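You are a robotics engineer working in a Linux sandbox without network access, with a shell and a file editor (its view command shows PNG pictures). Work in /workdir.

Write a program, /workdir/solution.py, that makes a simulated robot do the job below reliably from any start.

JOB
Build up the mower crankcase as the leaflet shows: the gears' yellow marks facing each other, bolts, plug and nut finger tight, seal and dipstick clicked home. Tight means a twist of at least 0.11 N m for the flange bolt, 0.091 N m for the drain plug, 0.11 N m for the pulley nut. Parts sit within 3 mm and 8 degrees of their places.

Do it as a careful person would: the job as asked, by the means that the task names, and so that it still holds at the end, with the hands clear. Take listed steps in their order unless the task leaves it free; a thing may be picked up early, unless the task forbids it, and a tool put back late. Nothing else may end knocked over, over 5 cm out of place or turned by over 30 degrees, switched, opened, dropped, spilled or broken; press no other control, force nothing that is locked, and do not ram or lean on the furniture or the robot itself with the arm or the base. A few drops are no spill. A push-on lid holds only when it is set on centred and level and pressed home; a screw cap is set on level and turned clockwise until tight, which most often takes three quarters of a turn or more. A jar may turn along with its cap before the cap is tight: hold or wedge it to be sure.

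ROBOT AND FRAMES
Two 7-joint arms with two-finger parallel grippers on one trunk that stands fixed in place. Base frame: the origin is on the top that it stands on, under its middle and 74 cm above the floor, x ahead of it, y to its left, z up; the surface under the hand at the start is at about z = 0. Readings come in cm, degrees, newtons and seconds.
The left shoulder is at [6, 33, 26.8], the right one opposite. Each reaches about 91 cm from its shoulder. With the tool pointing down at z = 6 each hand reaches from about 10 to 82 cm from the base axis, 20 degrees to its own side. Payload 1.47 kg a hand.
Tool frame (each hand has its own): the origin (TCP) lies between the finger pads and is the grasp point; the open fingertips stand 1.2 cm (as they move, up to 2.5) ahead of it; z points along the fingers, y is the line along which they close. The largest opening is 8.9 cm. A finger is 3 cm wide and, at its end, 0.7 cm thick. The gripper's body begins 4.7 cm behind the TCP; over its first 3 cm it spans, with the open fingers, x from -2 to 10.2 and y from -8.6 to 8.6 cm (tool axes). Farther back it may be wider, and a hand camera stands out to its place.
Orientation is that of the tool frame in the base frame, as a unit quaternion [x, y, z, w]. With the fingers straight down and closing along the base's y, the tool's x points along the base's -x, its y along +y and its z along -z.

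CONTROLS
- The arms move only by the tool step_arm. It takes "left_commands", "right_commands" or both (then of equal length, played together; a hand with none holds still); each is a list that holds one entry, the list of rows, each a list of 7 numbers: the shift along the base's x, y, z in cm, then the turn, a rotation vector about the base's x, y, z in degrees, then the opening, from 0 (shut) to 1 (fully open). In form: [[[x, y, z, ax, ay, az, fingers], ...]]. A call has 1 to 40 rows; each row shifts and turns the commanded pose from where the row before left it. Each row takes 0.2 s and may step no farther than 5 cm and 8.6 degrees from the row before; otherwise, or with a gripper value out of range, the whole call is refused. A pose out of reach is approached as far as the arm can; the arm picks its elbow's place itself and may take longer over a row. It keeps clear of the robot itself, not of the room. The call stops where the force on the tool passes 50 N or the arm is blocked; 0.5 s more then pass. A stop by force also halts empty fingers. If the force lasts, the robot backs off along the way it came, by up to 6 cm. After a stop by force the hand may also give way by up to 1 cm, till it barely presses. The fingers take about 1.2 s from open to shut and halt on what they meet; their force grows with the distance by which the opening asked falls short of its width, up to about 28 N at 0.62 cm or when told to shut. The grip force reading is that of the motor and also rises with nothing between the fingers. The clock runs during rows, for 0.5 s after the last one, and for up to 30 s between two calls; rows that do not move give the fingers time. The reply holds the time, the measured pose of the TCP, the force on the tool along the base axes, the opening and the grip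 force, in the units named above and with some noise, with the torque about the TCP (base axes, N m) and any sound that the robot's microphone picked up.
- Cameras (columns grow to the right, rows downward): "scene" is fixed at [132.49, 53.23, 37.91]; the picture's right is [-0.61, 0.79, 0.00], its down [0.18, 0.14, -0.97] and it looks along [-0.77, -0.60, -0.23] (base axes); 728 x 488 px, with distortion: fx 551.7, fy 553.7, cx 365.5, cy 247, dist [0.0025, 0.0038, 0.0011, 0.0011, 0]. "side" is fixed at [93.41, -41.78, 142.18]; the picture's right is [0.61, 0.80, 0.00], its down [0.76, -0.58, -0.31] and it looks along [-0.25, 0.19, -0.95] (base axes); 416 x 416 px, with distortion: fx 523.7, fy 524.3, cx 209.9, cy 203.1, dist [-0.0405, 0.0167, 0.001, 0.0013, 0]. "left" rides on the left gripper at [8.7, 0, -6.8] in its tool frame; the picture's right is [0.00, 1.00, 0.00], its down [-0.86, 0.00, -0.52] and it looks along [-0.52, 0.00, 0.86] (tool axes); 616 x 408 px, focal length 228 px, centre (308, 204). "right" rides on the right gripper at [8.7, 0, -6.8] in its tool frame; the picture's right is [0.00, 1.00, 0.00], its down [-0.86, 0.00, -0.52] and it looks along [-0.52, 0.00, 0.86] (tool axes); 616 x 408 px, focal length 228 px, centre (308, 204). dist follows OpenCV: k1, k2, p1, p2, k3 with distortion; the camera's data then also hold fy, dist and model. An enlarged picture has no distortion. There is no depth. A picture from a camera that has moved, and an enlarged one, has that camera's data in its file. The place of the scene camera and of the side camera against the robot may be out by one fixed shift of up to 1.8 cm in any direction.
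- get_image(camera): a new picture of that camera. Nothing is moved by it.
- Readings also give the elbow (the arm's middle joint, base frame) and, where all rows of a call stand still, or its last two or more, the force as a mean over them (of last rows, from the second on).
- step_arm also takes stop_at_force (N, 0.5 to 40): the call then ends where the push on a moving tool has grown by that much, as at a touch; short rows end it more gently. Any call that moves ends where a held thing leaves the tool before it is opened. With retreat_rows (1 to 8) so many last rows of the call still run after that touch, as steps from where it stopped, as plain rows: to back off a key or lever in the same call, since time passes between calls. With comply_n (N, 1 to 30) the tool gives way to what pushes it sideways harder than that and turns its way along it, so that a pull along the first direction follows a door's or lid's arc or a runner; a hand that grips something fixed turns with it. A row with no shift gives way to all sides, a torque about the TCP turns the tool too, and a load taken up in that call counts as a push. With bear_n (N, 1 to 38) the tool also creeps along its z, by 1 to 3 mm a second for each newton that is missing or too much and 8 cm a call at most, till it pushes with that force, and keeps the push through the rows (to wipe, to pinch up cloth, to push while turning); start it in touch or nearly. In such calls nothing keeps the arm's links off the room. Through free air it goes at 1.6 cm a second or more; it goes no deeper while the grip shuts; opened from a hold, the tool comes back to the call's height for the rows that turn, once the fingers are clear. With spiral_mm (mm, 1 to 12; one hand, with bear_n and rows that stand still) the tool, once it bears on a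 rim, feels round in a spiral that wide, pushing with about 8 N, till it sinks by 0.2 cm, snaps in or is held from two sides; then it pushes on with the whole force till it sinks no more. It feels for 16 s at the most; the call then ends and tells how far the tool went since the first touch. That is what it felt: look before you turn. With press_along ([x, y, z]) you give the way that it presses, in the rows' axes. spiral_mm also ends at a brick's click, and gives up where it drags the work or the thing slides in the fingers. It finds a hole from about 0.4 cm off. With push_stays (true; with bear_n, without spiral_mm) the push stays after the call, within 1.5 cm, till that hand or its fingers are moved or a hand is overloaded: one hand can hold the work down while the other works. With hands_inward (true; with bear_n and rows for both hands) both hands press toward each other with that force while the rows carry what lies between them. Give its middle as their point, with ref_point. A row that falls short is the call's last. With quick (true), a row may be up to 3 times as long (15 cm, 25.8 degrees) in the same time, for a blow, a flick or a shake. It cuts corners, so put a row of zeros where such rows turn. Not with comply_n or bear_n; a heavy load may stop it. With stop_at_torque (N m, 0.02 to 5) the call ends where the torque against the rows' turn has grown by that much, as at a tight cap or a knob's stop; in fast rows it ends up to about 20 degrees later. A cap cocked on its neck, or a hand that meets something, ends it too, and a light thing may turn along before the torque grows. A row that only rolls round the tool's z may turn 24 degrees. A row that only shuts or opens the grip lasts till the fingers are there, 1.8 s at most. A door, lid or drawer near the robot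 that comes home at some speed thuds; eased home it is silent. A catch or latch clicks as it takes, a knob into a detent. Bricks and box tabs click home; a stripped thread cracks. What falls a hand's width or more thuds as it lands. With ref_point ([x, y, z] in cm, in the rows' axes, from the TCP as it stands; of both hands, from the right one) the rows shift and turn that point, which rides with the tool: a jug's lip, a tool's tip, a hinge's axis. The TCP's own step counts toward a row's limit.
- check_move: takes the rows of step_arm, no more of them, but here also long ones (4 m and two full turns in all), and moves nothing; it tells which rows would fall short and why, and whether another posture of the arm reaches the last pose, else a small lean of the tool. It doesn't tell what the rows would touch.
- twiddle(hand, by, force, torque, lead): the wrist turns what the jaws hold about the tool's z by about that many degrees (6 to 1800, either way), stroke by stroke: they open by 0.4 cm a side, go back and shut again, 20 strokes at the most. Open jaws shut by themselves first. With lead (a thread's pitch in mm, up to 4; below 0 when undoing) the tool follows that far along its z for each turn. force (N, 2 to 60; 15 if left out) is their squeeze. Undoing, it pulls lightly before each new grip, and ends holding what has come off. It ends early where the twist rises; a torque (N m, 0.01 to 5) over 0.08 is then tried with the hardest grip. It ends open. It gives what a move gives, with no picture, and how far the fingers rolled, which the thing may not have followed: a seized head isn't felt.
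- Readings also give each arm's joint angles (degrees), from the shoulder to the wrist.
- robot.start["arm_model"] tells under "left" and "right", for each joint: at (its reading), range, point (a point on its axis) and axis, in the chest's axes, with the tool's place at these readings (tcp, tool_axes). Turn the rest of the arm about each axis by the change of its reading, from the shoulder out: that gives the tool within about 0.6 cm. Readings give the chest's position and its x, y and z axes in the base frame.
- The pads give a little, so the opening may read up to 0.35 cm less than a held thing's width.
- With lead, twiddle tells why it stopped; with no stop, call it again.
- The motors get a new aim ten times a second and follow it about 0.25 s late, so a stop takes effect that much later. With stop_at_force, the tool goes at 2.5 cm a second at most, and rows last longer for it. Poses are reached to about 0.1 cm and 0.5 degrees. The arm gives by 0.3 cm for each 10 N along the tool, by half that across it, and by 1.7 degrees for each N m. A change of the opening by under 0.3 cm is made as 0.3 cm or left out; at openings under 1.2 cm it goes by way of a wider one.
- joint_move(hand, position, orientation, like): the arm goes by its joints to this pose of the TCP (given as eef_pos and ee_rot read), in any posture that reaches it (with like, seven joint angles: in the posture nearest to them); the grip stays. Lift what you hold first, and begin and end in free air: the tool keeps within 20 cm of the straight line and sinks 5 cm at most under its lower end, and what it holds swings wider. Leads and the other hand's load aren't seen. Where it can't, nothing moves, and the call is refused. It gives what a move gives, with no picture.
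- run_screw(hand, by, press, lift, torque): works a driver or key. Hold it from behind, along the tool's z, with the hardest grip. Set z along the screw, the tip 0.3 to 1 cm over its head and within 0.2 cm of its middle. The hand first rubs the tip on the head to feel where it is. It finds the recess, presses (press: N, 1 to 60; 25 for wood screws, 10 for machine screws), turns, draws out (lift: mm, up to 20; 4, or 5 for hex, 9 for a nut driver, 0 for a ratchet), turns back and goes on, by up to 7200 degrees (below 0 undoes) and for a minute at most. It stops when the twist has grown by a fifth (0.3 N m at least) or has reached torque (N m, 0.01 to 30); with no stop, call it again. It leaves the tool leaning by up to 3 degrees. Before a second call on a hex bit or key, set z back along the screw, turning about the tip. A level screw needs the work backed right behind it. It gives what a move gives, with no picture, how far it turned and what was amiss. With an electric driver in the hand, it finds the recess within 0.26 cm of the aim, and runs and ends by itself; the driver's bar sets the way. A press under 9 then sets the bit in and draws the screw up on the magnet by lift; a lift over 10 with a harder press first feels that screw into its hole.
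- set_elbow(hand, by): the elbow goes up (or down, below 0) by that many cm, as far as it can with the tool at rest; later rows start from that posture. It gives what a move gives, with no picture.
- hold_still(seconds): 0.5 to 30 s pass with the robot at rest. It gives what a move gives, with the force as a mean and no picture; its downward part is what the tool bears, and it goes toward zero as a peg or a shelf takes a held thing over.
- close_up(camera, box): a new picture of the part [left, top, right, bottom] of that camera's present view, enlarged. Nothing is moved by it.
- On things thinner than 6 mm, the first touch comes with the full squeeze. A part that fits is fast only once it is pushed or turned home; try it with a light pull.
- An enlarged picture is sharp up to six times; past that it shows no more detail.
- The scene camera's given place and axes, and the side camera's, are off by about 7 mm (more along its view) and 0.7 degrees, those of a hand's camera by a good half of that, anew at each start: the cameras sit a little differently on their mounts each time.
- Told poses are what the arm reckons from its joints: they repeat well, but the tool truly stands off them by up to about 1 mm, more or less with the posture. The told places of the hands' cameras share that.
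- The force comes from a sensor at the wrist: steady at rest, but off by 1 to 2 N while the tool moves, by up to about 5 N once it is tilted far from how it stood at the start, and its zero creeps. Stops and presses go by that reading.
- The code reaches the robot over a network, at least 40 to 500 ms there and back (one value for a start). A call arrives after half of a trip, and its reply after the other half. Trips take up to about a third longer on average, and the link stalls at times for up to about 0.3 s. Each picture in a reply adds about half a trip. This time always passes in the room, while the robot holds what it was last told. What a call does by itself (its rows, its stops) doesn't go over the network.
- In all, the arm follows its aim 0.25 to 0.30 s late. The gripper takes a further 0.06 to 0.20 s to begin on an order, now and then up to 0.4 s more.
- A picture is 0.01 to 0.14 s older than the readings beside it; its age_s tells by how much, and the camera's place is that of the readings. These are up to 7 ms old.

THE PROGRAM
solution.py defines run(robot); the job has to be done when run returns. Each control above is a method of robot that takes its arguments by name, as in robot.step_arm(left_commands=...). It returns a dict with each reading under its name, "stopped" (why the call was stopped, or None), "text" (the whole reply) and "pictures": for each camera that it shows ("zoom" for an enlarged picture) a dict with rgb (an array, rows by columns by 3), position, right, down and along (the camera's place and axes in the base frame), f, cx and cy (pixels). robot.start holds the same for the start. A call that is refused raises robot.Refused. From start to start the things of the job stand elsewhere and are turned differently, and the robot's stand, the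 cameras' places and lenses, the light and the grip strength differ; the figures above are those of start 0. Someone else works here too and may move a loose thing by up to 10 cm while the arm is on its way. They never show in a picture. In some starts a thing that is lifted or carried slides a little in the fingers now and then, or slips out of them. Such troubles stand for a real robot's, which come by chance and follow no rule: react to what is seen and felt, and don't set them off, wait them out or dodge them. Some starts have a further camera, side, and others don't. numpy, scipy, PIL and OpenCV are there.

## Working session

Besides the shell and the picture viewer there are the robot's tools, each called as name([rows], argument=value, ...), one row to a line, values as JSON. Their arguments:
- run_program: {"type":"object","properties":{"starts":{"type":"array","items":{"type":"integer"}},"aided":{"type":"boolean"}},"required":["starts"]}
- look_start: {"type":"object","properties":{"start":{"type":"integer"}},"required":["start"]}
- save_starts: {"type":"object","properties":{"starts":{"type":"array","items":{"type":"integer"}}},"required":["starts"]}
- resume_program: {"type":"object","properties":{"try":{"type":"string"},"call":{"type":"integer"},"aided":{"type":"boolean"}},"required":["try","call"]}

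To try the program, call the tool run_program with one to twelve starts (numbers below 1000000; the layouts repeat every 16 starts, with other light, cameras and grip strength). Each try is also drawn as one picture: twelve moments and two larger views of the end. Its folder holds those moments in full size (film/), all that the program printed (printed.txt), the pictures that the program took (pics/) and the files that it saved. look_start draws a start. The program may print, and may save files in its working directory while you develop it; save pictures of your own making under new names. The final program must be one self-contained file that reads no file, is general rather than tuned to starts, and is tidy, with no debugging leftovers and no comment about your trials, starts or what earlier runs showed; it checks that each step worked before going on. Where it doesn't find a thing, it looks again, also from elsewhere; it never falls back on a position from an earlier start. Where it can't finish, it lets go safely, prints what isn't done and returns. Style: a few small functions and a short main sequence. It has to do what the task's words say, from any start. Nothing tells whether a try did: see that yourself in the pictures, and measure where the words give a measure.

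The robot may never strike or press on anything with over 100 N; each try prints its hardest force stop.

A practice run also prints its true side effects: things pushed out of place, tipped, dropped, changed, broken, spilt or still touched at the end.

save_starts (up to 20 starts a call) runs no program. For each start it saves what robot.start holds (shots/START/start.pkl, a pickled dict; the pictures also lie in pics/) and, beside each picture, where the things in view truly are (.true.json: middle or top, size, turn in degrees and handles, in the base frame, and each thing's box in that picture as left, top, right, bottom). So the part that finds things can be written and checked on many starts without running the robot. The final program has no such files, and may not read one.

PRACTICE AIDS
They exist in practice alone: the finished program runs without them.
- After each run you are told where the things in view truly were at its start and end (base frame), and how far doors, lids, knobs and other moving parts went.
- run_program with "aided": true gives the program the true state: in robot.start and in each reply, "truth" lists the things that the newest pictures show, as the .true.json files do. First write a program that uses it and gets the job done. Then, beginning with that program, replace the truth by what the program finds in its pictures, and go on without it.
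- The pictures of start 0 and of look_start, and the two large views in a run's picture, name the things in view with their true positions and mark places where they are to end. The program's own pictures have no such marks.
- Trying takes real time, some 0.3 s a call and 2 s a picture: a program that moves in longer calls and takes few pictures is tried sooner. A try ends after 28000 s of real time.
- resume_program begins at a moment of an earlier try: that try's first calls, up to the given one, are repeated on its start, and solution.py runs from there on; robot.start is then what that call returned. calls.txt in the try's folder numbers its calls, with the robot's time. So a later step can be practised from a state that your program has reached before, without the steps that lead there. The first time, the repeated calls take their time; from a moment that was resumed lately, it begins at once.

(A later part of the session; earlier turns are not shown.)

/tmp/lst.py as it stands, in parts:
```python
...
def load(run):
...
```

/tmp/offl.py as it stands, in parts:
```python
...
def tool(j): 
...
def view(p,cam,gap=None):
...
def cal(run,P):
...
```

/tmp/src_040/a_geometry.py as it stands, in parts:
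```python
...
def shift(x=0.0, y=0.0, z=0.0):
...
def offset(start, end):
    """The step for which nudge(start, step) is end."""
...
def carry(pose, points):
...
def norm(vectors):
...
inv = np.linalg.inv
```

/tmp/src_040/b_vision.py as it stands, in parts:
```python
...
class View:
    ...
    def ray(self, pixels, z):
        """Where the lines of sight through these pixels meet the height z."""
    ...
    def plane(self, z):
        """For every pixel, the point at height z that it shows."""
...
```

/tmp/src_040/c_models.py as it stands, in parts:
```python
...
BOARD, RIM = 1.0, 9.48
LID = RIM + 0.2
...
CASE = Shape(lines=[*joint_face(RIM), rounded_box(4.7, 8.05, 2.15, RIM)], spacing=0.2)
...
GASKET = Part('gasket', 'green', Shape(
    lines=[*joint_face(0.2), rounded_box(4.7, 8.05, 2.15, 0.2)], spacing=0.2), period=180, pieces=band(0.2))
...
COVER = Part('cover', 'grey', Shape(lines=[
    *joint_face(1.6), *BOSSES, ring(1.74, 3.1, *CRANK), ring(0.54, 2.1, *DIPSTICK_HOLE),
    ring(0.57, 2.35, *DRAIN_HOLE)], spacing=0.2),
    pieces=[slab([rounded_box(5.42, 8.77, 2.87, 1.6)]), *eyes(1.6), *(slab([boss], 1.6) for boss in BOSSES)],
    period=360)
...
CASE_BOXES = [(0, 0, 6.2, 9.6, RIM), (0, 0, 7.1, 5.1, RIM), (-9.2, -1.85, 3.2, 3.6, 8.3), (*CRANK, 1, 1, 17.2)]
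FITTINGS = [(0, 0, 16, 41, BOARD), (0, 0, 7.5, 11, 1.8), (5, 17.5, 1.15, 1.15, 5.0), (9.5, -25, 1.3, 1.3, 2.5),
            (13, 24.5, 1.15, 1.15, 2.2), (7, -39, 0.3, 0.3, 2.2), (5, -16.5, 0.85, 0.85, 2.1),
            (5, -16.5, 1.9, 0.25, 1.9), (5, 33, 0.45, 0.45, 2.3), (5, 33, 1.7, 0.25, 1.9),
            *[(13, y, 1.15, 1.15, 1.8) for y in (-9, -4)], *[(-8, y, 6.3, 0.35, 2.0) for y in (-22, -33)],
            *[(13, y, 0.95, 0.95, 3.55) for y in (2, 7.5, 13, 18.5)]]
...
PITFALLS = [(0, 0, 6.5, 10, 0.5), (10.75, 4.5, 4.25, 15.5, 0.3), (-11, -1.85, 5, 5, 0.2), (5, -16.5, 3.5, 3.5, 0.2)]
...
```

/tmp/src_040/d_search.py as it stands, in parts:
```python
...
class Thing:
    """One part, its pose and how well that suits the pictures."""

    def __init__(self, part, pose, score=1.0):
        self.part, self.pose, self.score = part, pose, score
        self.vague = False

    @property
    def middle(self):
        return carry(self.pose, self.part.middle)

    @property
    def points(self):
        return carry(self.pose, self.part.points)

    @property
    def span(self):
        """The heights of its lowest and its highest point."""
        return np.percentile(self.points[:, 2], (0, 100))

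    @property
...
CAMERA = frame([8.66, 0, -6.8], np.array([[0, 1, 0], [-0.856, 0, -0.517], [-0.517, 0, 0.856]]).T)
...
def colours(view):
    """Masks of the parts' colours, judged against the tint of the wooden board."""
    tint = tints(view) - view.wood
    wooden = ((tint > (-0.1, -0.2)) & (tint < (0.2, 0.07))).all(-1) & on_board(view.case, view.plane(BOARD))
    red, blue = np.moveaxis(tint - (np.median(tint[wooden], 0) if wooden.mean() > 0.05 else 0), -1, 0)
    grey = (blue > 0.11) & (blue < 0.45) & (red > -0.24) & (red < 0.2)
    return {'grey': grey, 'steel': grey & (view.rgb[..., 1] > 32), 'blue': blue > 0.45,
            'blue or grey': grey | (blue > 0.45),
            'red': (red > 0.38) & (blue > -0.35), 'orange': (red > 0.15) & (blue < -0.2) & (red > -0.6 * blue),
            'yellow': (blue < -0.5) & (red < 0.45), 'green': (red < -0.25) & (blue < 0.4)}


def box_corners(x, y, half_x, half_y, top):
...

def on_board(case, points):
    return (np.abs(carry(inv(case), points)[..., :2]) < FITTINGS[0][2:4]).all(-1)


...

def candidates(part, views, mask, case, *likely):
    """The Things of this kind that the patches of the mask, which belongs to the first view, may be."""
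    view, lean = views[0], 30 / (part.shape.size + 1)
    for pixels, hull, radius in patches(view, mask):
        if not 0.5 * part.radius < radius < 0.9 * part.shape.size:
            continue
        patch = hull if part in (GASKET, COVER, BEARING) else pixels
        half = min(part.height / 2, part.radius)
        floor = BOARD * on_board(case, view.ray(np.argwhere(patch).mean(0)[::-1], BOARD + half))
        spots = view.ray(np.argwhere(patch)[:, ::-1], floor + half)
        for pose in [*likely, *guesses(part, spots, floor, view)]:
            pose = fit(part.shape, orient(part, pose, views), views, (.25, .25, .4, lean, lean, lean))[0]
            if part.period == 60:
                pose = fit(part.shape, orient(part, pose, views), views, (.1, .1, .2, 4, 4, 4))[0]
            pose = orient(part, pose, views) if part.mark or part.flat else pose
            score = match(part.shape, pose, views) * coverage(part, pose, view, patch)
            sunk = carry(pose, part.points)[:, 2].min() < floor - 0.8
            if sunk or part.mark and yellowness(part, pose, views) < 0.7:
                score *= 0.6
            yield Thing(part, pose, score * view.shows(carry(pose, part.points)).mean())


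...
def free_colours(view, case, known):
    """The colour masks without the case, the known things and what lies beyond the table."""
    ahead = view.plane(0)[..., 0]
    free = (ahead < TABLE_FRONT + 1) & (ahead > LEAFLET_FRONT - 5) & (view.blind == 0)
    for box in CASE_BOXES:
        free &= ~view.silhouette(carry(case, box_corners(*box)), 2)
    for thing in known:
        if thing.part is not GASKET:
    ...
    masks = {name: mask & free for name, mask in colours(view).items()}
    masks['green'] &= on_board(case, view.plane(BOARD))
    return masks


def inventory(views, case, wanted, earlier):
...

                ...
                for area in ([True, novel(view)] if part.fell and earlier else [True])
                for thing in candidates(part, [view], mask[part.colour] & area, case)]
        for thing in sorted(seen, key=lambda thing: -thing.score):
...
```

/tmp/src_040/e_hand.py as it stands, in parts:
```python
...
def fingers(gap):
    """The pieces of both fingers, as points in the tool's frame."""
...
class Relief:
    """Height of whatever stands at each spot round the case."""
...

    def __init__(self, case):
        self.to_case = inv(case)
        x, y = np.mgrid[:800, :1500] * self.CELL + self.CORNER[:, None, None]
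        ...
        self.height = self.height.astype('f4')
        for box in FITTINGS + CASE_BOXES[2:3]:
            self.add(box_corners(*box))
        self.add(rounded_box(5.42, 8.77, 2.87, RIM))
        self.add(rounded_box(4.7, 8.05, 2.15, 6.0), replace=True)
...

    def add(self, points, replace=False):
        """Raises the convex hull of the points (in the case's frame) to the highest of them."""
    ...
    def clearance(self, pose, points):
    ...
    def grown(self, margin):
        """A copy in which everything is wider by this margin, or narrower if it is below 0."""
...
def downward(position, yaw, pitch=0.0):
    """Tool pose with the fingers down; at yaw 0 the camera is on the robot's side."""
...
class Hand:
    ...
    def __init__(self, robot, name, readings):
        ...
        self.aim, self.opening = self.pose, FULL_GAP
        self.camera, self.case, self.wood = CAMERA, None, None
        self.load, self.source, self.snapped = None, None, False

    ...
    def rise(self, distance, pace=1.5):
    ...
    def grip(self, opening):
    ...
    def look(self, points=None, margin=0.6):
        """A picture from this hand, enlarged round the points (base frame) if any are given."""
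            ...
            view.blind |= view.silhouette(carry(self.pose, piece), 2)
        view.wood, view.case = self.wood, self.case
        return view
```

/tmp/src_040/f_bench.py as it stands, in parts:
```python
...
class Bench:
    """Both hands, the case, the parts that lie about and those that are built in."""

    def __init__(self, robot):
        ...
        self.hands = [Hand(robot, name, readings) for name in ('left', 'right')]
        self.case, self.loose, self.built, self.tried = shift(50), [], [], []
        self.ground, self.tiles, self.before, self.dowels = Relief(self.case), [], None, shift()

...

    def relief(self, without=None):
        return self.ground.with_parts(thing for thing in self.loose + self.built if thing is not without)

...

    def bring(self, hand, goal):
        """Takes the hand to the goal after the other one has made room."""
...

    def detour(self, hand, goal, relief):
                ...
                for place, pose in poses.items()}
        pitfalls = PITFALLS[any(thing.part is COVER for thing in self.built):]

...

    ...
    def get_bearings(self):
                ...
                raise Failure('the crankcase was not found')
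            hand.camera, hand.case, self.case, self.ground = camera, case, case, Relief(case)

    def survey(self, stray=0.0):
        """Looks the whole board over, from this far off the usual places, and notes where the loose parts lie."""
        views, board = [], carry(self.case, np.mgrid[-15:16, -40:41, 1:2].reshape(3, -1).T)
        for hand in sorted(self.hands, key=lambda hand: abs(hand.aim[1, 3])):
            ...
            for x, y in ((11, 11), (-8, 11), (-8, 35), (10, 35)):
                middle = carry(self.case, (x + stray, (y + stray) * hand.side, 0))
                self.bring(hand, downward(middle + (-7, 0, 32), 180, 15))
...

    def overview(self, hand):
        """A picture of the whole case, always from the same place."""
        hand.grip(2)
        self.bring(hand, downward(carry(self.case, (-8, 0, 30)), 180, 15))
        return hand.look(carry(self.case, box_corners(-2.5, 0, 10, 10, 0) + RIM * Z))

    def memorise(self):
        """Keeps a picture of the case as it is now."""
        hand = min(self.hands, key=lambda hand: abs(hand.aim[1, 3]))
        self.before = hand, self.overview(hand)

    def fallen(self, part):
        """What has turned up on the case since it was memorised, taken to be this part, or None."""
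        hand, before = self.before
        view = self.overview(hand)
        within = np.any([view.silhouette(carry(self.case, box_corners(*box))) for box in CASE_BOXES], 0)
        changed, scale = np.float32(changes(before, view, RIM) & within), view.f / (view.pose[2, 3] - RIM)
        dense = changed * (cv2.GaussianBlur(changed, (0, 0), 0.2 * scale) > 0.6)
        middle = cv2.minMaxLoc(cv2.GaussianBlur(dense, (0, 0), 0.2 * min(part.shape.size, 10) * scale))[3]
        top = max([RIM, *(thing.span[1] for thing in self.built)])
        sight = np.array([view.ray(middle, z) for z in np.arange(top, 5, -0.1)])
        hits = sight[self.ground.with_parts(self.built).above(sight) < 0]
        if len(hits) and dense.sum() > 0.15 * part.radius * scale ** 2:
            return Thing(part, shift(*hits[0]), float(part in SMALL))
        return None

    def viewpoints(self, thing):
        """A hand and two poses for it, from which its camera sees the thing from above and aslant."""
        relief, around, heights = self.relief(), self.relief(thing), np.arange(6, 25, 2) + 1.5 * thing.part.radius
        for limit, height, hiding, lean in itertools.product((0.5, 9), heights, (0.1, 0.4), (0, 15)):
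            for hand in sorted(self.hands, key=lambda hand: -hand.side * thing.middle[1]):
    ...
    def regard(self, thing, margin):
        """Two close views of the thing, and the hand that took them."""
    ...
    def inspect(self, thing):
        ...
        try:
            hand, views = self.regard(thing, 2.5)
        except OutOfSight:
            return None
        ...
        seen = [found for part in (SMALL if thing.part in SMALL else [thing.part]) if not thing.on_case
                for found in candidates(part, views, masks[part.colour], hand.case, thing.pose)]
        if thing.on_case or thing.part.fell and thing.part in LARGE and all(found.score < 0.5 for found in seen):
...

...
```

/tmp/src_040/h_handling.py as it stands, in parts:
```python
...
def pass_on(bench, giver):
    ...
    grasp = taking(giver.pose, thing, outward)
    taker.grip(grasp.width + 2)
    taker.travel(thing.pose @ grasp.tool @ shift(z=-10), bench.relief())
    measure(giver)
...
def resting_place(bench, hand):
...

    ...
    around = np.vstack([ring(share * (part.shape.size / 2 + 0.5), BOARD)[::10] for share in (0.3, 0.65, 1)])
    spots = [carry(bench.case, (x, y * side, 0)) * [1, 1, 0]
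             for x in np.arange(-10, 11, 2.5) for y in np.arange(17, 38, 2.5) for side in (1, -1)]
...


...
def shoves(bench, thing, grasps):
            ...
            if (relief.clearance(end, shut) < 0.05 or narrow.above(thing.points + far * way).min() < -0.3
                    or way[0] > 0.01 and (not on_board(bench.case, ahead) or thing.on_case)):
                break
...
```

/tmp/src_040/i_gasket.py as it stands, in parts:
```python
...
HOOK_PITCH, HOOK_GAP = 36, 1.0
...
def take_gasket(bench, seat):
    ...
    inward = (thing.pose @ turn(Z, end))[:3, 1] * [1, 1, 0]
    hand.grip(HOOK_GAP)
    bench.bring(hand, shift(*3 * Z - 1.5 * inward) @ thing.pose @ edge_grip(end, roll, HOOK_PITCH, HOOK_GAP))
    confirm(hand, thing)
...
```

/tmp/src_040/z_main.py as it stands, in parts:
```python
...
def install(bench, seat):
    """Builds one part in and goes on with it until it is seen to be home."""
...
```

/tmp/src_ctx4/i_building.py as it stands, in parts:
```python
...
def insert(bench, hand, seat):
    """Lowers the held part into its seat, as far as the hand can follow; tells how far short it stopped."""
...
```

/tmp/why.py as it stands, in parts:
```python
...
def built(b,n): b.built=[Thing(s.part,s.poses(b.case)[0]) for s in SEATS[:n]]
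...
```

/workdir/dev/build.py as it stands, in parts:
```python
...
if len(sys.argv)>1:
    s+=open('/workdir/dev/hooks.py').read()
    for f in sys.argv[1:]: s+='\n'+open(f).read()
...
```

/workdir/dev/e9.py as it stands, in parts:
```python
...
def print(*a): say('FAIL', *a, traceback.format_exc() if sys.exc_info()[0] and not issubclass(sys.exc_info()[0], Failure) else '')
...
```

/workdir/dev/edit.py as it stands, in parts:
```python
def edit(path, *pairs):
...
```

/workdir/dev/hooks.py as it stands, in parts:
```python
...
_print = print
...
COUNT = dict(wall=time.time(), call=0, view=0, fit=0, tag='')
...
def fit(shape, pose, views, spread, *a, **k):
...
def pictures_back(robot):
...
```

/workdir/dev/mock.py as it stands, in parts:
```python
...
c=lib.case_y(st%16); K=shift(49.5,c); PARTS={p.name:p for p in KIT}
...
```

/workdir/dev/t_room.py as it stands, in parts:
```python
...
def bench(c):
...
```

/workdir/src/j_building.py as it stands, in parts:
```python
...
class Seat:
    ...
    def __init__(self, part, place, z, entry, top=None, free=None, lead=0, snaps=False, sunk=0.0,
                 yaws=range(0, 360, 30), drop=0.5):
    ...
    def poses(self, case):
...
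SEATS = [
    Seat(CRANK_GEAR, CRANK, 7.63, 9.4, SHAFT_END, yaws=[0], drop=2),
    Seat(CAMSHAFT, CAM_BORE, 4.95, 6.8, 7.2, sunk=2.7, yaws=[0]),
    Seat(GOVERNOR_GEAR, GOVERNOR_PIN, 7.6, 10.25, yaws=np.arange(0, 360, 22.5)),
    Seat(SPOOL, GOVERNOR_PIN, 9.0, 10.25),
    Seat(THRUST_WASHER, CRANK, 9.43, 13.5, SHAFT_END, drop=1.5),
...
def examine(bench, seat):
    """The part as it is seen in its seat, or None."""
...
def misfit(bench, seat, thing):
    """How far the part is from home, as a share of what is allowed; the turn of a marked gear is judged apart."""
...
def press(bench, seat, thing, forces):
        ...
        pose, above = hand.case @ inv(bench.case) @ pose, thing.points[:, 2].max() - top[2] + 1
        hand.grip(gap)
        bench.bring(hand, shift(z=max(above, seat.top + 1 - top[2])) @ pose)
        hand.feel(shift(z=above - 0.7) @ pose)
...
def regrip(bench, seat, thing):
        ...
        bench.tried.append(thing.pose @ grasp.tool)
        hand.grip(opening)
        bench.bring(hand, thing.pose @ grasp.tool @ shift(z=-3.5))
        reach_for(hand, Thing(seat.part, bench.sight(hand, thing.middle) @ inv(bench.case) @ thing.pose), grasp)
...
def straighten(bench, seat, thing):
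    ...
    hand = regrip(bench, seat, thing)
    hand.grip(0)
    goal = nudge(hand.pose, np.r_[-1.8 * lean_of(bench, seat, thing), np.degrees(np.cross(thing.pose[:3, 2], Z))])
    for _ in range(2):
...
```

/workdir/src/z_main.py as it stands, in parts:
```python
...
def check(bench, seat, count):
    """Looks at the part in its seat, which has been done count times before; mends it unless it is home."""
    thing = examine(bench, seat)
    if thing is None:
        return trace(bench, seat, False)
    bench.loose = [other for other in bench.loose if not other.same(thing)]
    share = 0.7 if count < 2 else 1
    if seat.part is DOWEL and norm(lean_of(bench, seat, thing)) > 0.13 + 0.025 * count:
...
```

```bash
cd /workdir; cat > /tmp/ed15.py <<'E'
import sys; sys.path.insert(0,'/workdir/dev')
from edit import edit
edit('src/d_search.py',
 ("on_board(view.case, view.plane(BOARD))","on_board(view.board, view.plane(BOARD))"),
 ("def on_board(case, points):\n    return (np.abs(carry(inv(case), points)","def on_board(board, points):\n    return (np.abs(carry(inv(board), points)"),
 ("def candidates(part, views, mask, case, *likely):","def candidates(part, views, mask, *likely):"),
 ("on_board(case, view.ray(","on_board(view.board, view.ray("),
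 ("on_board(case, view.plane(BOARD))","on_board(view.board, view.plane(BOARD))"),
 ("mask[part.colour] & area, case)]","mask[part.colour] & area)]"))
edit('src/e_hand.py',
 ("    def __init__(self, case):\n        self.to_case = inv(case)","    def __init__(self, board, case):\n        self.to_case = inv(case)"),
 ("        for box in FITTINGS + CASE_BOXES[2:3]:\n            self.add(box_corners(*box))\n",
  "        for box in FITTINGS:\n            self.add(carry(self.to_case @ board, box_corners(*box)))\n        self.add(box_corners(*CASE_BOXES[2]))\n"),
 ("self.camera, self.case, self.wood = CAMERA, None, None","self.camera, self.board, self.case, self.wood = CAMERA, None, None, None"),
 ("view.wood, view.case = self.wood, self.case","view.wood, view.board = self.wood, self.board"))
edit('src/f_bench.py',
 ('''"""Both hands, the case, the parts that lie about and those that are built in."""''',
  '''"""Both hands, the board, the case on it, the parts that lie about and those that are built in."""'''),
 ("        self.case, self.loose, self.built, self.tried = shift(50), [], [], []\n"
  "        self.ground, self.tiles, self.before, self.dowels = Relief(self.case), [], None, shift()",
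  "        self.board, self.case, self.loose, self.built, self.tried = shift(50), shift(50), [], [], []\n"
  "        self.ground, self.tiles, self.before, self.dowels = Relief(self.board, self.case), [], None, shift()"),
 ("    def relief(self, without=None):", '''    @property
    def closed(self):
        """Whether the cover is on."""
        return any(thing.part is COVER for thing in self.built)

    def relief(self, without=None):'''),
 ("    def bring(self, hand, goal):", '''    def prepare(self, hand, opening):
        """Sets the empty fingers to this opening, after lifting them to where they have room for that."""
        sweep = np.vstack([piece for gap in np.linspace(hand.gap, opening, 5) for piece in fingers(gap)])
        room = self.relief().grown(0.5).clearance(hand.aim, sweep)
        if room < 0.5:
            hand.rise(1 - room)
        hand.grip(opening)

    def bring(self, hand, goal):'''),
 ("pitfalls = PITFALLS[any(thing.part is COVER for thing in self.built):]","pitfalls = PITFALLS[self.closed:]"),
 ("            hand.camera, hand.case, self.case, self.ground = camera, case, case, Relief(case)",
  "            hand.board = hand.case = self.board = self.case = case\n            hand.camera, self.ground = camera, Relief(self.board, self.case)"),
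 ("views, board = [], carry(self.case, np.mgrid","views, board = [], carry(self.board, np.mgrid"),
 ("middle = carry(self.case, (x + stray,","middle = carry(self.board, (x + stray,"),
 ("        hand.grip(2)\n        self.bring(hand, downward(carry(self.case, (-8, 0, 30)), 180, 15))\n        return hand.look(carry(self.case, box_corners(",
  "        self.prepare(hand, 2)\n        self.bring(hand, downward(carry(self.board, (-8, 0, 30)), 180, 15))\n        return hand.look(carry(self.board, box_corners("),
 ('''        self.before = hand, self.overview(hand)
''','''        self.before = hand, self.overview(hand)
        self.follow(*self.before)

    def follow(self, hand, view):
        """Whether this overview shows that the case has been pushed aside; if so, its new place is noted."""
        shape, expected = (COVER.shape, hand.case @ shift(z=LID)) if self.closed else (CASE, hand.case)
        seen, score = fit(shape, expected, [view], (.3, .3, 0, 0, 0, 2), searches=2)
        if score < 0.6 or norm(offset(expected, seen) * [1, 1, 0, 0, 0, 0.15]) < 0.17:
            return False
        step = inv(expected) @ seen
        for thing in self.built:
            thing.pose = self.case @ step @ inv(self.case) @ thing.pose
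        for owner in (self, *self.hands):
            owner.case = owner.case @ step
        self.ground, self.before = Relief(self.board, self.case), (hand, view)
        return True

    def was_pushed(self):
        """Takes a new look at where the case stands; tells whether it has moved."""
        return self.follow(self.before[0], self.overview(self.before[0]))
'''),
 ("masks[part.colour], hand.case, thing.pose)]","masks[part.colour], thing.pose)]"),
 ("            hand, views = self.regard(thing, 2.5)\n","            _, views = self.regard(thing, 2.5)\n"))
edit('src/h_handling.py',
 ("    hand.grip(opening)\n","    bench.prepare(hand, opening)\n"),
 ("    taker.grip(grasp.width + 2)\n","    bench.prepare(taker, grasp.width + 2)\n"),
 ("    hand.grip(0)\n","    bench.prepare(hand, 0)\n"),
 ("spots = [carry(bench.case, (x, y * side, 0))","spots = [carry(bench.board, (x, y * side, 0))"),
 ("on_board(bench.case, ahead)","on_board(bench.board, ahead)"))
edit('src/i_gasket.py',("    hand.grip(HOOK_GAP)\n","    bench.prepare(hand, HOOK_GAP)\n"))
edit('src/j_building.py',
 ("        hand.grip(gap)\n","        bench.prepare(hand, gap)\n"),
 ("        hand.grip(opening)\n","        bench.prepare(hand, opening)\n"))
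edit('src/z_main.py',
 ("    thing = examine(bench, seat)\n    if thing is None:\n",
  "    thing = examine(bench, seat)\n    if (thing is None or count > 2) and bench.was_pushed():\n        thing = examine(bench, seat)\n    if thing is None:\n"))
E
python3 /tmp/ed15.py; sed -n 86,118p src/d_search.py; sed -n 174,192p src/d_search.py; sed -n 228,274p src/d_search.py; grep -n -A22 "def inspect" src/f_bench.py; grep -n "Relief(\|candidates(\|\.case\b" dev/hooks.py dev/log.py dev/mock.py dev/build.py dev/fp.py | head -20; cat dev/build.py
```

```text
def tints(view):
    """Logarithm of red over green and of blue over green for every pixel."""
    level = np.log(cv2.GaussianBlur(view.rgb.astype('f4'), (0, 0), 1) + 8)
    return level[..., ::2] - level[..., 1:2]


def colours(view):
    """Masks of the parts' colours, judged against the tint of the wooden board."""
    tint = tints(view) - view.wood
    wooden = ((tint > (-0.1, -0.2)) & (tint < (0.2, 0.07))).all(-1) & on_board(view.board, view.plane(BOARD))
    red, blue = np.moveaxis(tint - (np.median(tint[wooden], 0) if wooden.mean() > 0.05 else 0), -1, 0)
    grey = (blue > 0.11) & (blue < 0.45) & (red > -0.24) & (red < 0.2)
    return {'grey': grey, 'steel': grey & (view.rgb[..., 1] > 32), 'blue': blue > 0.45,
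            'blue or grey': grey | (blue > 0.45),
            'red': (red > 0.38) & (blue > -0.35), 'orange': (red > 0.15) & (blue < -0.2) & (red > -0.6 * blue),
            'yellow': (blue < -0.5) & (red < 0.45), 'green': (red < -0.25) & (blue < 0.4)}


def box_corners(x, y, half_x, half_y, top):
    return np.array(list(itertools.product((x - half_x, x + half_x), (y - half_y, y + half_y), (0, top))))


def on_board(board, points):
    return (np.abs(carry(inv(board), points)[..., :2]) < FITTINGS[0][2:4]).all(-1)


def yellowness(part, pose, views):
    """How yellow the views are, at most, where the part's mark should be."""
    spot = carry(pose, part.mark)[None]
    seen = [view.sample(view.rgb, view.project(spot)[None])[0, 0] + 8.0 for view in views if view.shows(spot)[0]]
    return max((np.log(green / blue) for _, green, blue in seen), default=0.0)


def candidates(part, views, mask, *likely):
    """The Things of this kind that the patches of the mask, which belongs to the first view, may be."""
    view, lean = views[0], 30 / (part.shape.size + 1)
    for pixels, hull, radius in patches(view, mask):
        if not 0.5 * part.radius < radius < 0.9 * part.shape.size:
            continue
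        patch = hull if part in (GASKET, COVER, BEARING) else pixels
        half = min(part.height / 2, part.radius)
        floor = BOARD * on_board(view.board, view.ray(np.argwhere(patch).mean(0)[::-1], BOARD + half))
        spots = view.ray(np.argwhere(patch)[:, ::-1], floor + half)
        for pose in [*likely, *guesses(part, spots, floor, view)]:
            pose = fit(part.shape, orient(part, pose, views), views, (.25, .25, .4, lean, lean, lean))[0]
            if part.period == 60:
                pose = fit(part.shape, orient(part, pose, views), views, (.1, .1, .2, 4, 4, 4))[0]
            pose = orient(part, pose, views) if part.mark or part.flat else pose
            score = match(part.shape, pose, views) * coverage(part, pose, view, patch)
            sunk = carry(pose, part.points)[:, 2].min() < floor - 0.8
            if sunk or part.mark and yellowness(part, pose, views) < 0.7:
                score *= 0.6


def free_colours(view, case, known):
    """The colour masks without the case, the known things and what lies beyond the table."""
    ahead = view.plane(0)[..., 0]
    free = (ahead < TABLE_FRONT + 1) & (ahead > LEAFLET_FRONT - 5) & (view.blind == 0)
    for box in CASE_BOXES:
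        free &= ~view.silhouette(carry(case, box_corners(*box)), 2)
    for thing in known:
        if thing.part is not GASKET:
            free &= ~view.silhouette(thing.points, 2)
    masks = {name: mask & free for name, mask in colours(view).items()}
    masks['green'] &= on_board(view.board, view.plane(BOARD))
    return masks


def inventory(views, case, wanted, earlier):
    """The wanted parts that the views show. Small steel parts are only noted, each as a standing bolt.

    A fallen part may touch something of its own colour, so it is also sought in what is new since the earlier
    views, if there are any from the same places.
    """
    @functools.cache
    def novel(view):
        return changes(min(earlier, key=lambda old: norm(old.pose[:3, 3] - view.pose[:3, 3])), view, BOARD)

    things = []
    for group in ([GASKET, COVER], LARGE):
        masks = [free_colours(view, case, things) for view in views]
        seen = [thing for part in group if part in wanted for view, mask in zip(views, masks)
                for area in ([True, novel(view)] if part.fell and earlier else [True])
                for thing in candidates(part, [view], mask[part.colour] & area)]
        for thing in sorted(seen, key=lambda thing: -thing.score):
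            if thing.score > 0.3 and not any(thing.part is other.part or thing.overlaps(other) for other in things):
                things.append(thing)
    spots = []
    for view in views:
        for pixels, _, radius in patches(view, free_colours(view, case, things)['steel']):
            place = view.ray(np.argwhere(pixels).mean(0)[::-1], 2.0) * [1, 1, 0]
            sharpness = view.fields(2)[:, pixels & ~ndimage.binary_erosion(pixels)].max(0).mean()
            if radius < 4 and sharpness > 0.4:
                spots.append(Thing(BOLT, shift(*place), 0.35 * float(sharpness)))
    for spot in sorted(spots, key=lambda spot: -spot.score):
        if not any(spot.overlaps(other) for other in things):
            spot.vague = True
            things.append(spot)
    return things
189:    def inspect(self, thing):
190-        """Replaces a loose thing by what a close look from two sides shows round it; gives what is at its place."""
191-        try:
192-            _, views = self.regard(thing, 2.5)
193-        except OutOfSight:
194-            return None
195-        finally:
196-            self.loose.remove(thing)
197-        masks = free_colours(views[0], self.case, [other for other in self.loose if other.part not in SMALL])
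198-        seen = [found for part in (SMALL if thing.part in SMALL else [thing.part]) if not thing.on_case
199-                for found in candidates(part, views, masks[part.colour], thing.pose)]
200-        if thing.on_case or thing.part.fell and thing.part in LARGE and all(found.score < 0.5 for found in seen):
201-            seen += [found for found in hunt(thing, views) if found.score > 0.45]
202-        away = {found: norm((found.middle - thing.middle)[:2]) for found in seen}
203-        seen.sort(key=lambda found: 0.03 * away[found] + 0.05 * (tilt(found.pose) > 150) - found.score)
204-        kept = [found for found in seen if away[found] < 2.5 and found.score > 0.33][:1]
205-        for found in seen if thing.part in SMALL and not thing.on_case else ():
206-            if found.score > 0.45 and not any(found.overlaps(other) or found.gap_to(other) < 0.5 for other in kept):
207-                kept.append(found)
208-        for found in kept:
209-            level(found, views)
210-        self.loose = [other for other in self.loose if not any(map(other.same, kept))] + kept
211-        return kept[0] if kept and away[kept[0]] < 2.5 else None
dev/hooks.py:34:                         hand=self.name, case=self.case, wood=self.wood, blind=cv2.imencode('.png', v.blind)[1], who=who(), tag=COUNT['tag'], call=COUNT['call']), f)
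import glob,sys
s=''.join(open(f).read() for f in sorted(glob.glob('/workdir/src/[a-z]_*.py')))
if len(sys.argv)>1:
    s+=open('/workdir/dev/hooks.py').read()
    for f in sys.argv[1:]: s+='\n'+open(f).read()
open('/workdir/solution.py','w').write(s); compile(s,'solution.py','exec'); print(len(s.split('\n')),'lines')
```

```bash
cd /workdir; python3 dev/build.py; awk 'length>120' solution.py; python3 -m pyflakes solution.py 2>/dev/null | head; cat > /tmp/fol.py <<'E'
import sys; sys.path.insert(0,'/tmp')
from offl import *
for run in sys.argv[1:]:
    calls,P=lst.load(run); C=cal(run,P); line=[]
    for p in P[16:]:
        T=tool(p[3]); goal=downward(carry(C[1][1],(-8,0,30)),180,15)
        if norm(offset(T,goal)[:3])<0.4 and norm(offset(T,goal)[3:])<2:
            res={}
            for nm,shape,z in (('c',CASE,0),('L',COVER.shape,LID)):
                r=[]
                for cam,case,_ in C:
                    e=case@shift(z=z); f,s=fit(shape,e,[view(p,cam,2)],(.3,.3,0,0,0,2),searches=2)
                    r.append((float(norm(offset(e,f)*[1,1,0,0,0,.15])),s))
                res[nm]=min(r)
            k=max(res,key=lambda k:res[k][1]); o='c' if k=='L' else 'L'
            line.append(f"{k}{res[k][1]*100:.0f}/{res[k][0]*100:.0f}({res[o][1]*100:.0f})")
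    print(run[-3:],' '.join(line),flush=True)
E
time (python3 /tmp/fol.py 041_start1{09,10,11,12,13,14,15,16} > /tmp/o1.txt 2>&1 & python3 /tmp/fol.py 040_start10{1,2,3,4,5,6,7,8} > /tmp/o2.txt 2>&1; wait); cat /tmp/o2.txt /tmp/o1.txt
```

```text
2146 lines
101 c88/3(35) c88/4(32) c88/1(33) c88/2(34) c88/3(35) c88/1(34) c88/3(35) c88/1(35) c88/4(36) c88/3(36) c87/6(37) c79/8(38) L83/3(23) L81/5(26) L79/3(23) L79/2(23) L78/4(24) L76/6(26) L76/2(24) L73/4(24) L72/5(26) L56/3(25) L60/3(25) L60/3(25) L60/2(25)
102 c88/4(46) c88/3(44) c88/4(47) c88/4(38) c88/4(44) c88/3(45) c88/0(45) c88/3(52) c88/5(51) c87/4(52) c80/6(41) L83/10(25) L81/8(26) L79/9(26) L77/10(25) L76/9(28) L76/7(28) L76/8(28) L74/6(29) L71/8(24) L56/10(30) L59/9(31)
103 c87/5(35) c87/4(36) c88/4(38) c88/3(38) c88/2(38) c88/4(39) c88/3(40) c88/5(39) c87/9(38) c87/7(40) c80/10(40) L81/8(25) L80/9(25) L78/10(25) L76/6(25) L74/6(25) L75/9(26) L72/9(26) L70/8(27) L54/7(28) L58/5(29)
104 c88/2(35) c88/2(35) c86/1(36) c86/3(35) c86/1(35) c86/3(34) c86/4(36) c86/3(38) c86/4(33) c86/3(39) c87/6(38) c79/10(40) L83/5(25) L81/5(25) L81/5(27) L81/5(27) L76/4(25) L76/4(24) L74/4(25) L76/5(24) L73/5(23) L70/4(24) L71/5(27) L54/5(23) L58/4(24)
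105 c88/4(35) c87/3(34) c87/4(32) c87/2(37) c87/3(33) c87/4(33) c87/1(33) c87/2(35) c86/4(34) c86/3(35) c77/8(34) L81/6(27) L79/4(26) L78/5(24) L76/5(24) L74/5(24) L74/6(21) L71/7(25) L70/6(26) L56/5(26) L62/7(26)
106 c87/2(35) c88/1(32) c87/1(36) c87/2(37) c88/3(39) c87/2(36) c87/0(35) c87/2(37) c87/3(36) c86/4(37) c79/8(37) c79/8(38) L81/4(21) L80/3(20) L77/3(23) L75/3(23) L76/3(24) L74/1(21) L74/1(22) L74/2(22) L72/4(24) L70/2(20) L54/2(21) L58/1(22)
107 c86/2(34) c87/1(37) c88/1(35) c88/1(34) c88/1(35) c88/1(35) c88/1(35) c88/1(34) c88/4(37) c87/6(36) c85/4(37) c78/8(37) L82/3(25) L78/3(25) L79/4(25) L77/3(25) L73/2(25) L76/1(24) L73/2(24) L69/0(25) L69/1(23) L56/4(24) L60/1(24)
108 c87/3(36) c87/1(38) c88/4(38) c88/2(36) c87/1(37) c88/1(35) c88/2(38) c88/1(41) c88/5(40) c87/5(41) c80/6(40) L82/4(26) L81/2(23) L79/4(25) L77/6(25) L76/4(24) L76/6(25) L72/6(25) L71/7(24) L56/8(23) L60/7(25)
109 c87/2(35) c88/3(30) c87/0(36) c88/1(35) c87/1(37) c88/4(35) c87/2(38) c87/2(37) c87/2(37) c86/3(39) c78/7(36) L81/6(25) L79/6(25) L79/4(22) L76/5(21) L73/4(26) L74/6(26) L74/3(26) L74/4(28) L73/4(26) L72/4(25) L69/3(26) L55/4(31) L58/5(29)
110 c88/6(34) c87/3(37) c87/3(31) c87/2(38) c87/3(31) c87/2(37) c87/1(40) c87/2(39) c87/3(39) c86/1(36) c78/12(39) L81/6(24) L80/6(26) L78/6(25) L76/7(22) L74/6(25) L74/4(25) L74/3(27) L74/10(23) L72/14(26) L70/8(24) L55/8(30) L59/9(25)
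111 c86/2(33) c88/4(32) c88/4(37) c88/5(38) c88/2(37) c88/3(41) c88/2(38) c88/3(43) c88/1(39) c86/2(39) c80/8(37) L82/2(22) L80/3(24) L79/6(22) L77/5(24) L75/5(22) L76/4(23) L73/3(23) L71/6(24) L56/4(24) L61/5(22)
112 c85/2(31) c87/2(25) c87/5(28) c87/1(35) c87/3(37) c87/3(35) c87/2(35) c87/2(38) c87/3(37) c85/2(37) c78/6(35) L81/1(23) L81/3(19) L79/2(24) L77/2(20) L75/2(19) L73/2(19) L74/1(19) L71/5(20) L69/6(21) L54/4(20) L59/3(20)
113 c89/3(36) c89/2(36) c89/4(35) c89/2(37) c89/3(36) c89/3(37) c89/2(39) c89/4(38) c89/3(38) c88/4(40) c82/6(39) L84/2(25) L82/2(24) L80/3(23) L79/2(24) L77/1(23) L77/1(23) L74/47(23) L72/49(23) L72/50(23) L72/49(23) L72/49(23) L72/51(23) L72/48(23) L72/49(23) L72/50(22) L72/50(23) L72/48(23) L72/50(22)
114 c89/1(48) c87/3(37) c89/2(51) c88/4(37) c89/1(50) c88/7(38) c89/3(53) c89/5(55) c89/3(55) c89/3(55) c88/2(58) c80/6(65) L84/1(25) L83/3(25) L79/3(35) L77/2(37) L77/4(25) L77/1(23) L73/1(36) L73/1(23) L57/2(30) L61/0(25)
115 c84/4(35) c81/9(30) c84/3(37) c81/10(34) c84/3(32) c82/9(34) c83/7(35) c84/7(33) c83/6(33) c83/9(39) c77/8(32) L78/9(23) L76/7(22) L72/3(21) L70/3(23) L70/8(24) L70/7(22) L71/4(22) L66/4(19) L67/7(22) L51/5(25) L56/7(25)
116 c86/3(27) c86/2(29) c86/2(29) L76/2(22) L74/1(23) L70/1(20) L70/1(22)
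real	0m38.076s
user	1m5.475s
sys	0m5.191s
```

```bash
cd /workdir; python3 - <<'E'
import sys; sys.path.insert(0,'/workdir/dev')
from edit import edit
edit('src/f_bench.py',("if score < 0.6 or norm(offset(expected, seen) * [1, 1, 0, 0, 0, 0.15]) < 0.17:","if score < 0.48 or norm(offset(expected, seen) * [1, 1, 0, 0, 0, 0.15]) < 0.22:"))
edit('src/z_main.py',("    if (thing is None or count > 2) and bench.was_pushed():\n        thing = examine(bench, seat)\n",
 "    if (thing is None or count > 2) and seat.part is not GASKET and bench.was_pushed():\n        thing = examine(bench, seat)\n"))
edit('src/f_bench.py',('''"""Takes a new look at where the case stands; tells whether it has moved."""''','''"""Looks anew at where the case stands; a gasket lying askew on it would be taken for its rim."""'''))
E
python3 dev/build.py dev/fp.py dev/e9.py; time python3 dev/mock.py 3 2>&1 | tail -4
python3 - <<'E'
import pickle,sys,numpy as np
C=pickle.load(open('/tmp/off/041_start113.pkl','rb'))
CAL={n:(c[0].tolist(),c[1].tolist()) for n,c in zip(('left','right'),C)}
open('/workdir/dev/x4.py','w').write(f'''CAL = {CAL!r}
_prep, _foll = Bench.prepare, Bench.follow
def prepare(self, hand, opening):
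    z = hand.aim[2, 3]; _prep(self, hand, opening); _print(' prepare', hand.name, hand.aim[:3, 3].round(1), round(opening, 1), 'rose', round(hand.aim[2, 3] - z, 2))
def follow(self, hand, view):
    r = _foll(self, hand, view); _print(' follow', r, offset(self.board, self.case).round(2)); return r
Bench.prepare, Bench.follow = prepare, follow
_ex4 = examine
def examine(bench, seat):
    t = _ex4(bench, seat); _print(' examine', seat.part.name, t and (round(float(t.score), 2), round(float(misfit(bench, seat, t)), 2), seat.fast)); return t
def run(robot):
    pictures_back(robot); b = Bench(robot); COUNT['bench'] = b
    for h in b.hands:
        h.camera, h.case = map(np.array, CAL[h.name]); h.opening = h.gap; h.board = b.board = b.case = h.case
    b.ground = Relief(b.board, b.case)
    for s in SEATS[:15]:
        s.occupant = Thing(s.part, s.poses(b.case)[0]); b.built.append(s.occupant)
    b.hands[0].rise(5); b.survey()
    install(b, SEATS[15]); b.memorise()
    raise SystemError('partial test only')
''')
E
python3 dev/build.py dev/fp.py dev/e9.py dev/x4.py
```

```text
2265 lines
bad [0, 1, 2] last 2
2286 lines
real	0m13.219s
user	0m13.042s
sys	0m0.136s
```

```bash
cd /workdir; cat dev/mock.py | head -80; ls runs/mock3 2>/dev/null; grep -m5 -A12 "FAIL\|GAVE UP" runs/mock3/log.txt runs/mock/log.txt 2>/dev/null | head -50
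```

```text
"""runs solution.py against a kinematic mock with vision stubbed out"""
import os, sys, pickle, time
os.environ['OMP_NUM_THREADS']=os.environ['OPENBLAS_NUM_THREADS']='1'
sys.path.insert(0,'/workdir/dev')
st=int(sys.argv[1]); import lib
rec=lib.records(sys.argv[2]) if len(sys.argv)>2 and sys.argv[2]!='L' else None
D=os.environ.get('MOCK','mock'); os.makedirs('/workdir/runs/'+D,exist_ok=True); os.chdir('/workdir/runs/'+D)
for f in ('out.txt','views.pkl'):
    if os.path.exists(f): os.remove(f)
G={}; exec(compile(open('/workdir/solution.py').read(),'solution.py','exec'),G); globals().update({k:v for k,v in G.items() if not k.startswith('__')})
c=lib.case_y(st%16); K=shift(49.5,c); PARTS={p.name:p for p in KIT}
if sys.argv[2:]==['L']: LOOSE=pickle.load(open(f'/workdir/data/loose{st%16}.pkl','rb'))
elif rec: LOOSE=[r for r in rec if r['kind']=='state'][0]['things'][0]
else:
    up=lambda p,x,y:(p.name,shift(49.5+x,c+y,1),.6,False)
    ly=lambda p,x,y,r,a:(p.name,shift(49.5+x,c+y,1)@turn(Z,a)@next(p.attitudes(r)),.6,False)
    LOOSE=[up(CRANK_GEAR,12,-30),up(CAMSHAFT,5,-22),up(GOVERNOR_GEAR,12,-14),up(SPOOL,0,-30),up(THRUST_WASHER,0,-16),up(BEARING,4,-34),ly(DOWEL,10,-19,90,30),up(DOWEL,10,-7),
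      (GASKET.name,shift(41.5,c-27.5,2),.6,False),up(COVER,-8,27),ly(BOLT,0,16,78,0),ly(BOLT,0,22,78,120),ly(BOLT,10,28,78,200),up(BOLT,10,35),up(SEAL,0,35),ly(DIPSTICK,-8,14,90,90),ly(PLUG,4,28,180,0),up(PULLEY,6,22),up(PULLEY_WASHER,0,38),up(NUT,5,38)]
class Robot:
    class Refused(Exception): pass
    def __init__(s):
        s.start=pickle.load(open(f'/workdir/shots/{st%16}/start.pkl','rb')); s.r={k:v for k,v in s.start.items() if k!='pictures'}
        s.h={n:Hand(s,n,s.r) for n in ('left','right')}; s.width=1; s.t=0
    def put(s,n,T):
        s.r[n+'_eef_pos']=T[:3,3].round(2).tolist(); s.r[n+'_ee_rot']=Rotation.from_matrix(T[:3,:3]).as_quat().tolist()
    def out(s,text='',**k): s.r['time_s']=s.t; return {**s.r,'stopped':None,'text':text,'pictures':{},**k}
    def step_arm(s,left_commands=None,right_commands=None,**o):
        for n,C in (('left',left_commands),('right',right_commands)):
            if C:
                T=s.h[n].pose; assert 1<=len(C[0])<=40
                for r in C[0]:
                    assert norm(np.array(r[:3]))<=5 and norm(np.array(r[3:6]))<=8.6 and 0<=r[6]<=1,r
                    T=nudge(T,np.array(r[:6]))
                s.put(n,T); g=r[6]*8.88; s.r[n+'_finger_gap']=g if g>0 else s.width*(not any(f.function in ('shove','press') for f in __import__('inspect').stack(0))); s.t+=.2*len(C[0])+1
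                j=s.h[n].joints_for(T)
                if j is not None: s.r[n+'_joint angles']=j.tolist()
        return s.out()
    def joint_move(s,hand,position,orientation,like=None):
        s.put(hand,frame(position,Rotation.from_quat(orientation).as_matrix())); s.r[hand+'_joint angles']=like; s.t+=4; return s.out()
    def twiddle(s,**k): s.t+=40; return s.out('the twist at the wrist rose to the torque asked for')
    def hold_still(s,**k): return s.out()
    def get_image(s,camera): return s.out(pictures={camera:s.start['pictures'][camera]})
    def close_up(s,camera,box): assert box[2]>box[0] and box[3]>box[1]; return s.out(pictures={'zoom':dict(s.start['pictures'][camera],rgb=s.start['pictures'][camera]['rgb'][::2,::2].copy())})
R=Robot()
G['_fit' if '_fit' in G else 'fit']=lambda shape,pose,*a,**k:(pose,.6)
G['scan']=lambda *a:[K]; G['calibrate']=lambda v,k:(CAMERA,K,.3); G['orient']=lambda p,T,v:T; G['greenness']=G['colouring']=lambda *a:1
G['inventory']=lambda v,k,w:[Thing(PARTS[n],T,s) for n,T,s,_ in LOOSE]
G['candidates']=lambda part,v,m,k,*likely:[Thing(part,T,.6) for T in likely if sys._getframe(2).f_locals.get('thing',sys._getframe(3).f_locals.get('thing')).part is part]
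def _s(b,*a):
    b.loose=b.loose or G['inventory'](0,0,0)
    for h in b.hands: h.wood=np.zeros(2,'f4')
G['Bench'].survey=_s
_c=G['close_on']
def close_on(hand,thing,width,*a): R.width=width-.1; return _c(hand,thing,width,*a)
G['close_on']=close_on
t=time.process_time(); G['run'](R); print('cpu',time.process_time()-t,'robot s',R.t)
```

```bash
cd /workdir; sed -i 's/lambda part,v,m,k,\*likely/lambda part,v,m,*likely/' dev/mock.py; python3 dev/build.py dev/fp.py dev/e9.py; time python3 dev/mock.py 3 2>&1 | tail -4; grep -c FAIL runs/mock/out.txt; python3 dev/build.py dev/fp.py dev/e9.py dev/x4.py
```

```text
2265 lines
bad [] last 19
1
2286 lines
real	0m38.715s
user	0m38.533s
sys	0m0.144s
```

```bash
cd /workdir; grep -B3 -A6 FAIL runs/mock/out.txt | cut -c1-200
```

```text
  #1107 t=2213 l step_arm[2]  go<go<travel p=[44. 48. 30.] f=[0. 0. 0.] g=1.54 j=[-22. -14.   0. -22.] w=38 
     off [0. 0. 0. 0. 0. 0.]
END t 2213.400000000011 wall 38.13860845565796 cpu 38.562136509
FAIL cpu 38.095439769 robot s 2213.400000000011 
```

resume_program(try="041_start113", call=1012, aided=true)

```text
start 113: the program crashed; ended at 2274 s after 132 calls; force stops 0; side effects: en gasket broken; picture: runs/043_start113/film.png
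truly, at the start (base frame, cm): crank gear middle [63.2, -25.5, 1.9], turned 104.0 degrees; camshaft middle [59.0, -15.0, 4.2], turned 90.0 degrees; governor gear middle [63.2, -6.7, 1.7], turned -109.0 degrees; governor spool middle [46.0, -29.5, 1.9], turned 19.0 degrees; thrust washer middle [54.5, -6.5, 2.0], turned 90.0 degrees; crank bearing middle [55.0, -30.8, 1.6], turned -136.0 degrees; dowel pin middle [67.8, 4.1, 0.5], turned 95.0 degrees; dowel pin middle [62.3, 6.0, 2.2], turned 90.0 degrees; case gasket middle [41.5, -17.5, 2.1], turned 90.0 degrees; sump cover middle [41.5, 37.4, 2.6], turned 90.0 degrees; drive pulley middle [51.8, 53.2, 1.6], turned 85.0 degrees; pulley washer middle [54.5, 43.0, 2.1], turned 90.0 degrees; flange bolt middle [65.8, 15.8, 1.3], turned -5.0 degrees; flange bolt middle [34.6, 21.1, 1.7], turned -111.0 degrees; flange bolt middle [38.1, 24.7, 1.7], turned 171.0 degrees; flange bolt middle [65.8, 22.1, 1.2], turned -23.0 degrees
truly, at the end (base frame, cm): camshaft middle [48.9, 13.8, 7.9], turned 92.0 degrees; governor gear middle [49.3, 4.8, 8.3], turned 138.0 degrees; dowel pin middle [54.9, 14.5, 9.7], turned -53.0 degrees; dowel pin middle [43.2, 6.0, 9.7], turned 77.0 degrees; case gasket middle [49.1, 10.2, 9.6], turned 93.0 degrees; sump cover middle [49.1, 10.2, 11.2], turned 93.0 degrees; drive pulley middle [51.8, 53.2, 1.5], turned 85.0 degrees; pulley washer middle [54.5, 43.0, 2.1], turned 90.0 degrees; flange bolt middle [44.4, 1.6, 10.6], turned 21.0 degrees; flange bolt middle [54.6, 2.0, 10.6], turned 20.0 degrees; flange bolt middle [43.6, 18.5, 10.6], turned 19.0 degrees; flange bolt middle [53.8, 18.9, 10.6], turned -26.0 degrees; oil seal middle [49.2, 8.4, 12.7], turned 37.0 degrees; drain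 plug middle [46.2, 52.1, 1.1], turned -37.0 degrees; dipstick middle [52.3, 4.4, 10.7], turned 80.0 degrees; pulley nut middle [63.4, 32.3, 1.6], turned 95.0 degrees
 prepare right [ 52.6 -24.8  32. ] 2 rose 0.0
 follow True [-0.45  0.07  0.    0.    0.    2.49]
 prepare left [59.6 12.1 11. ] 7.2 rose 0.0
 prepare right [ 49.6 -16.8   9.5] 1.8 rose 0.0
 prepare left [44. 48. 30.] 4.0 rose 0.0
 examine dipstick (0.68, 0.5, False)
 prepare left [52.2  4.4 18.1] 0 rose 0.0
 examine dipstick (0.67, 0.55, True)
 prepare left [52.2  4.4 18.1] 2 rose 0.0
 follow True [-0.22  0.26  0.    0.    0.    2.54]
Traceback (most recent call last):
  File "solution.py", line 2285, in run
    raise SystemError('partial test only')
SystemError: partial test only
```

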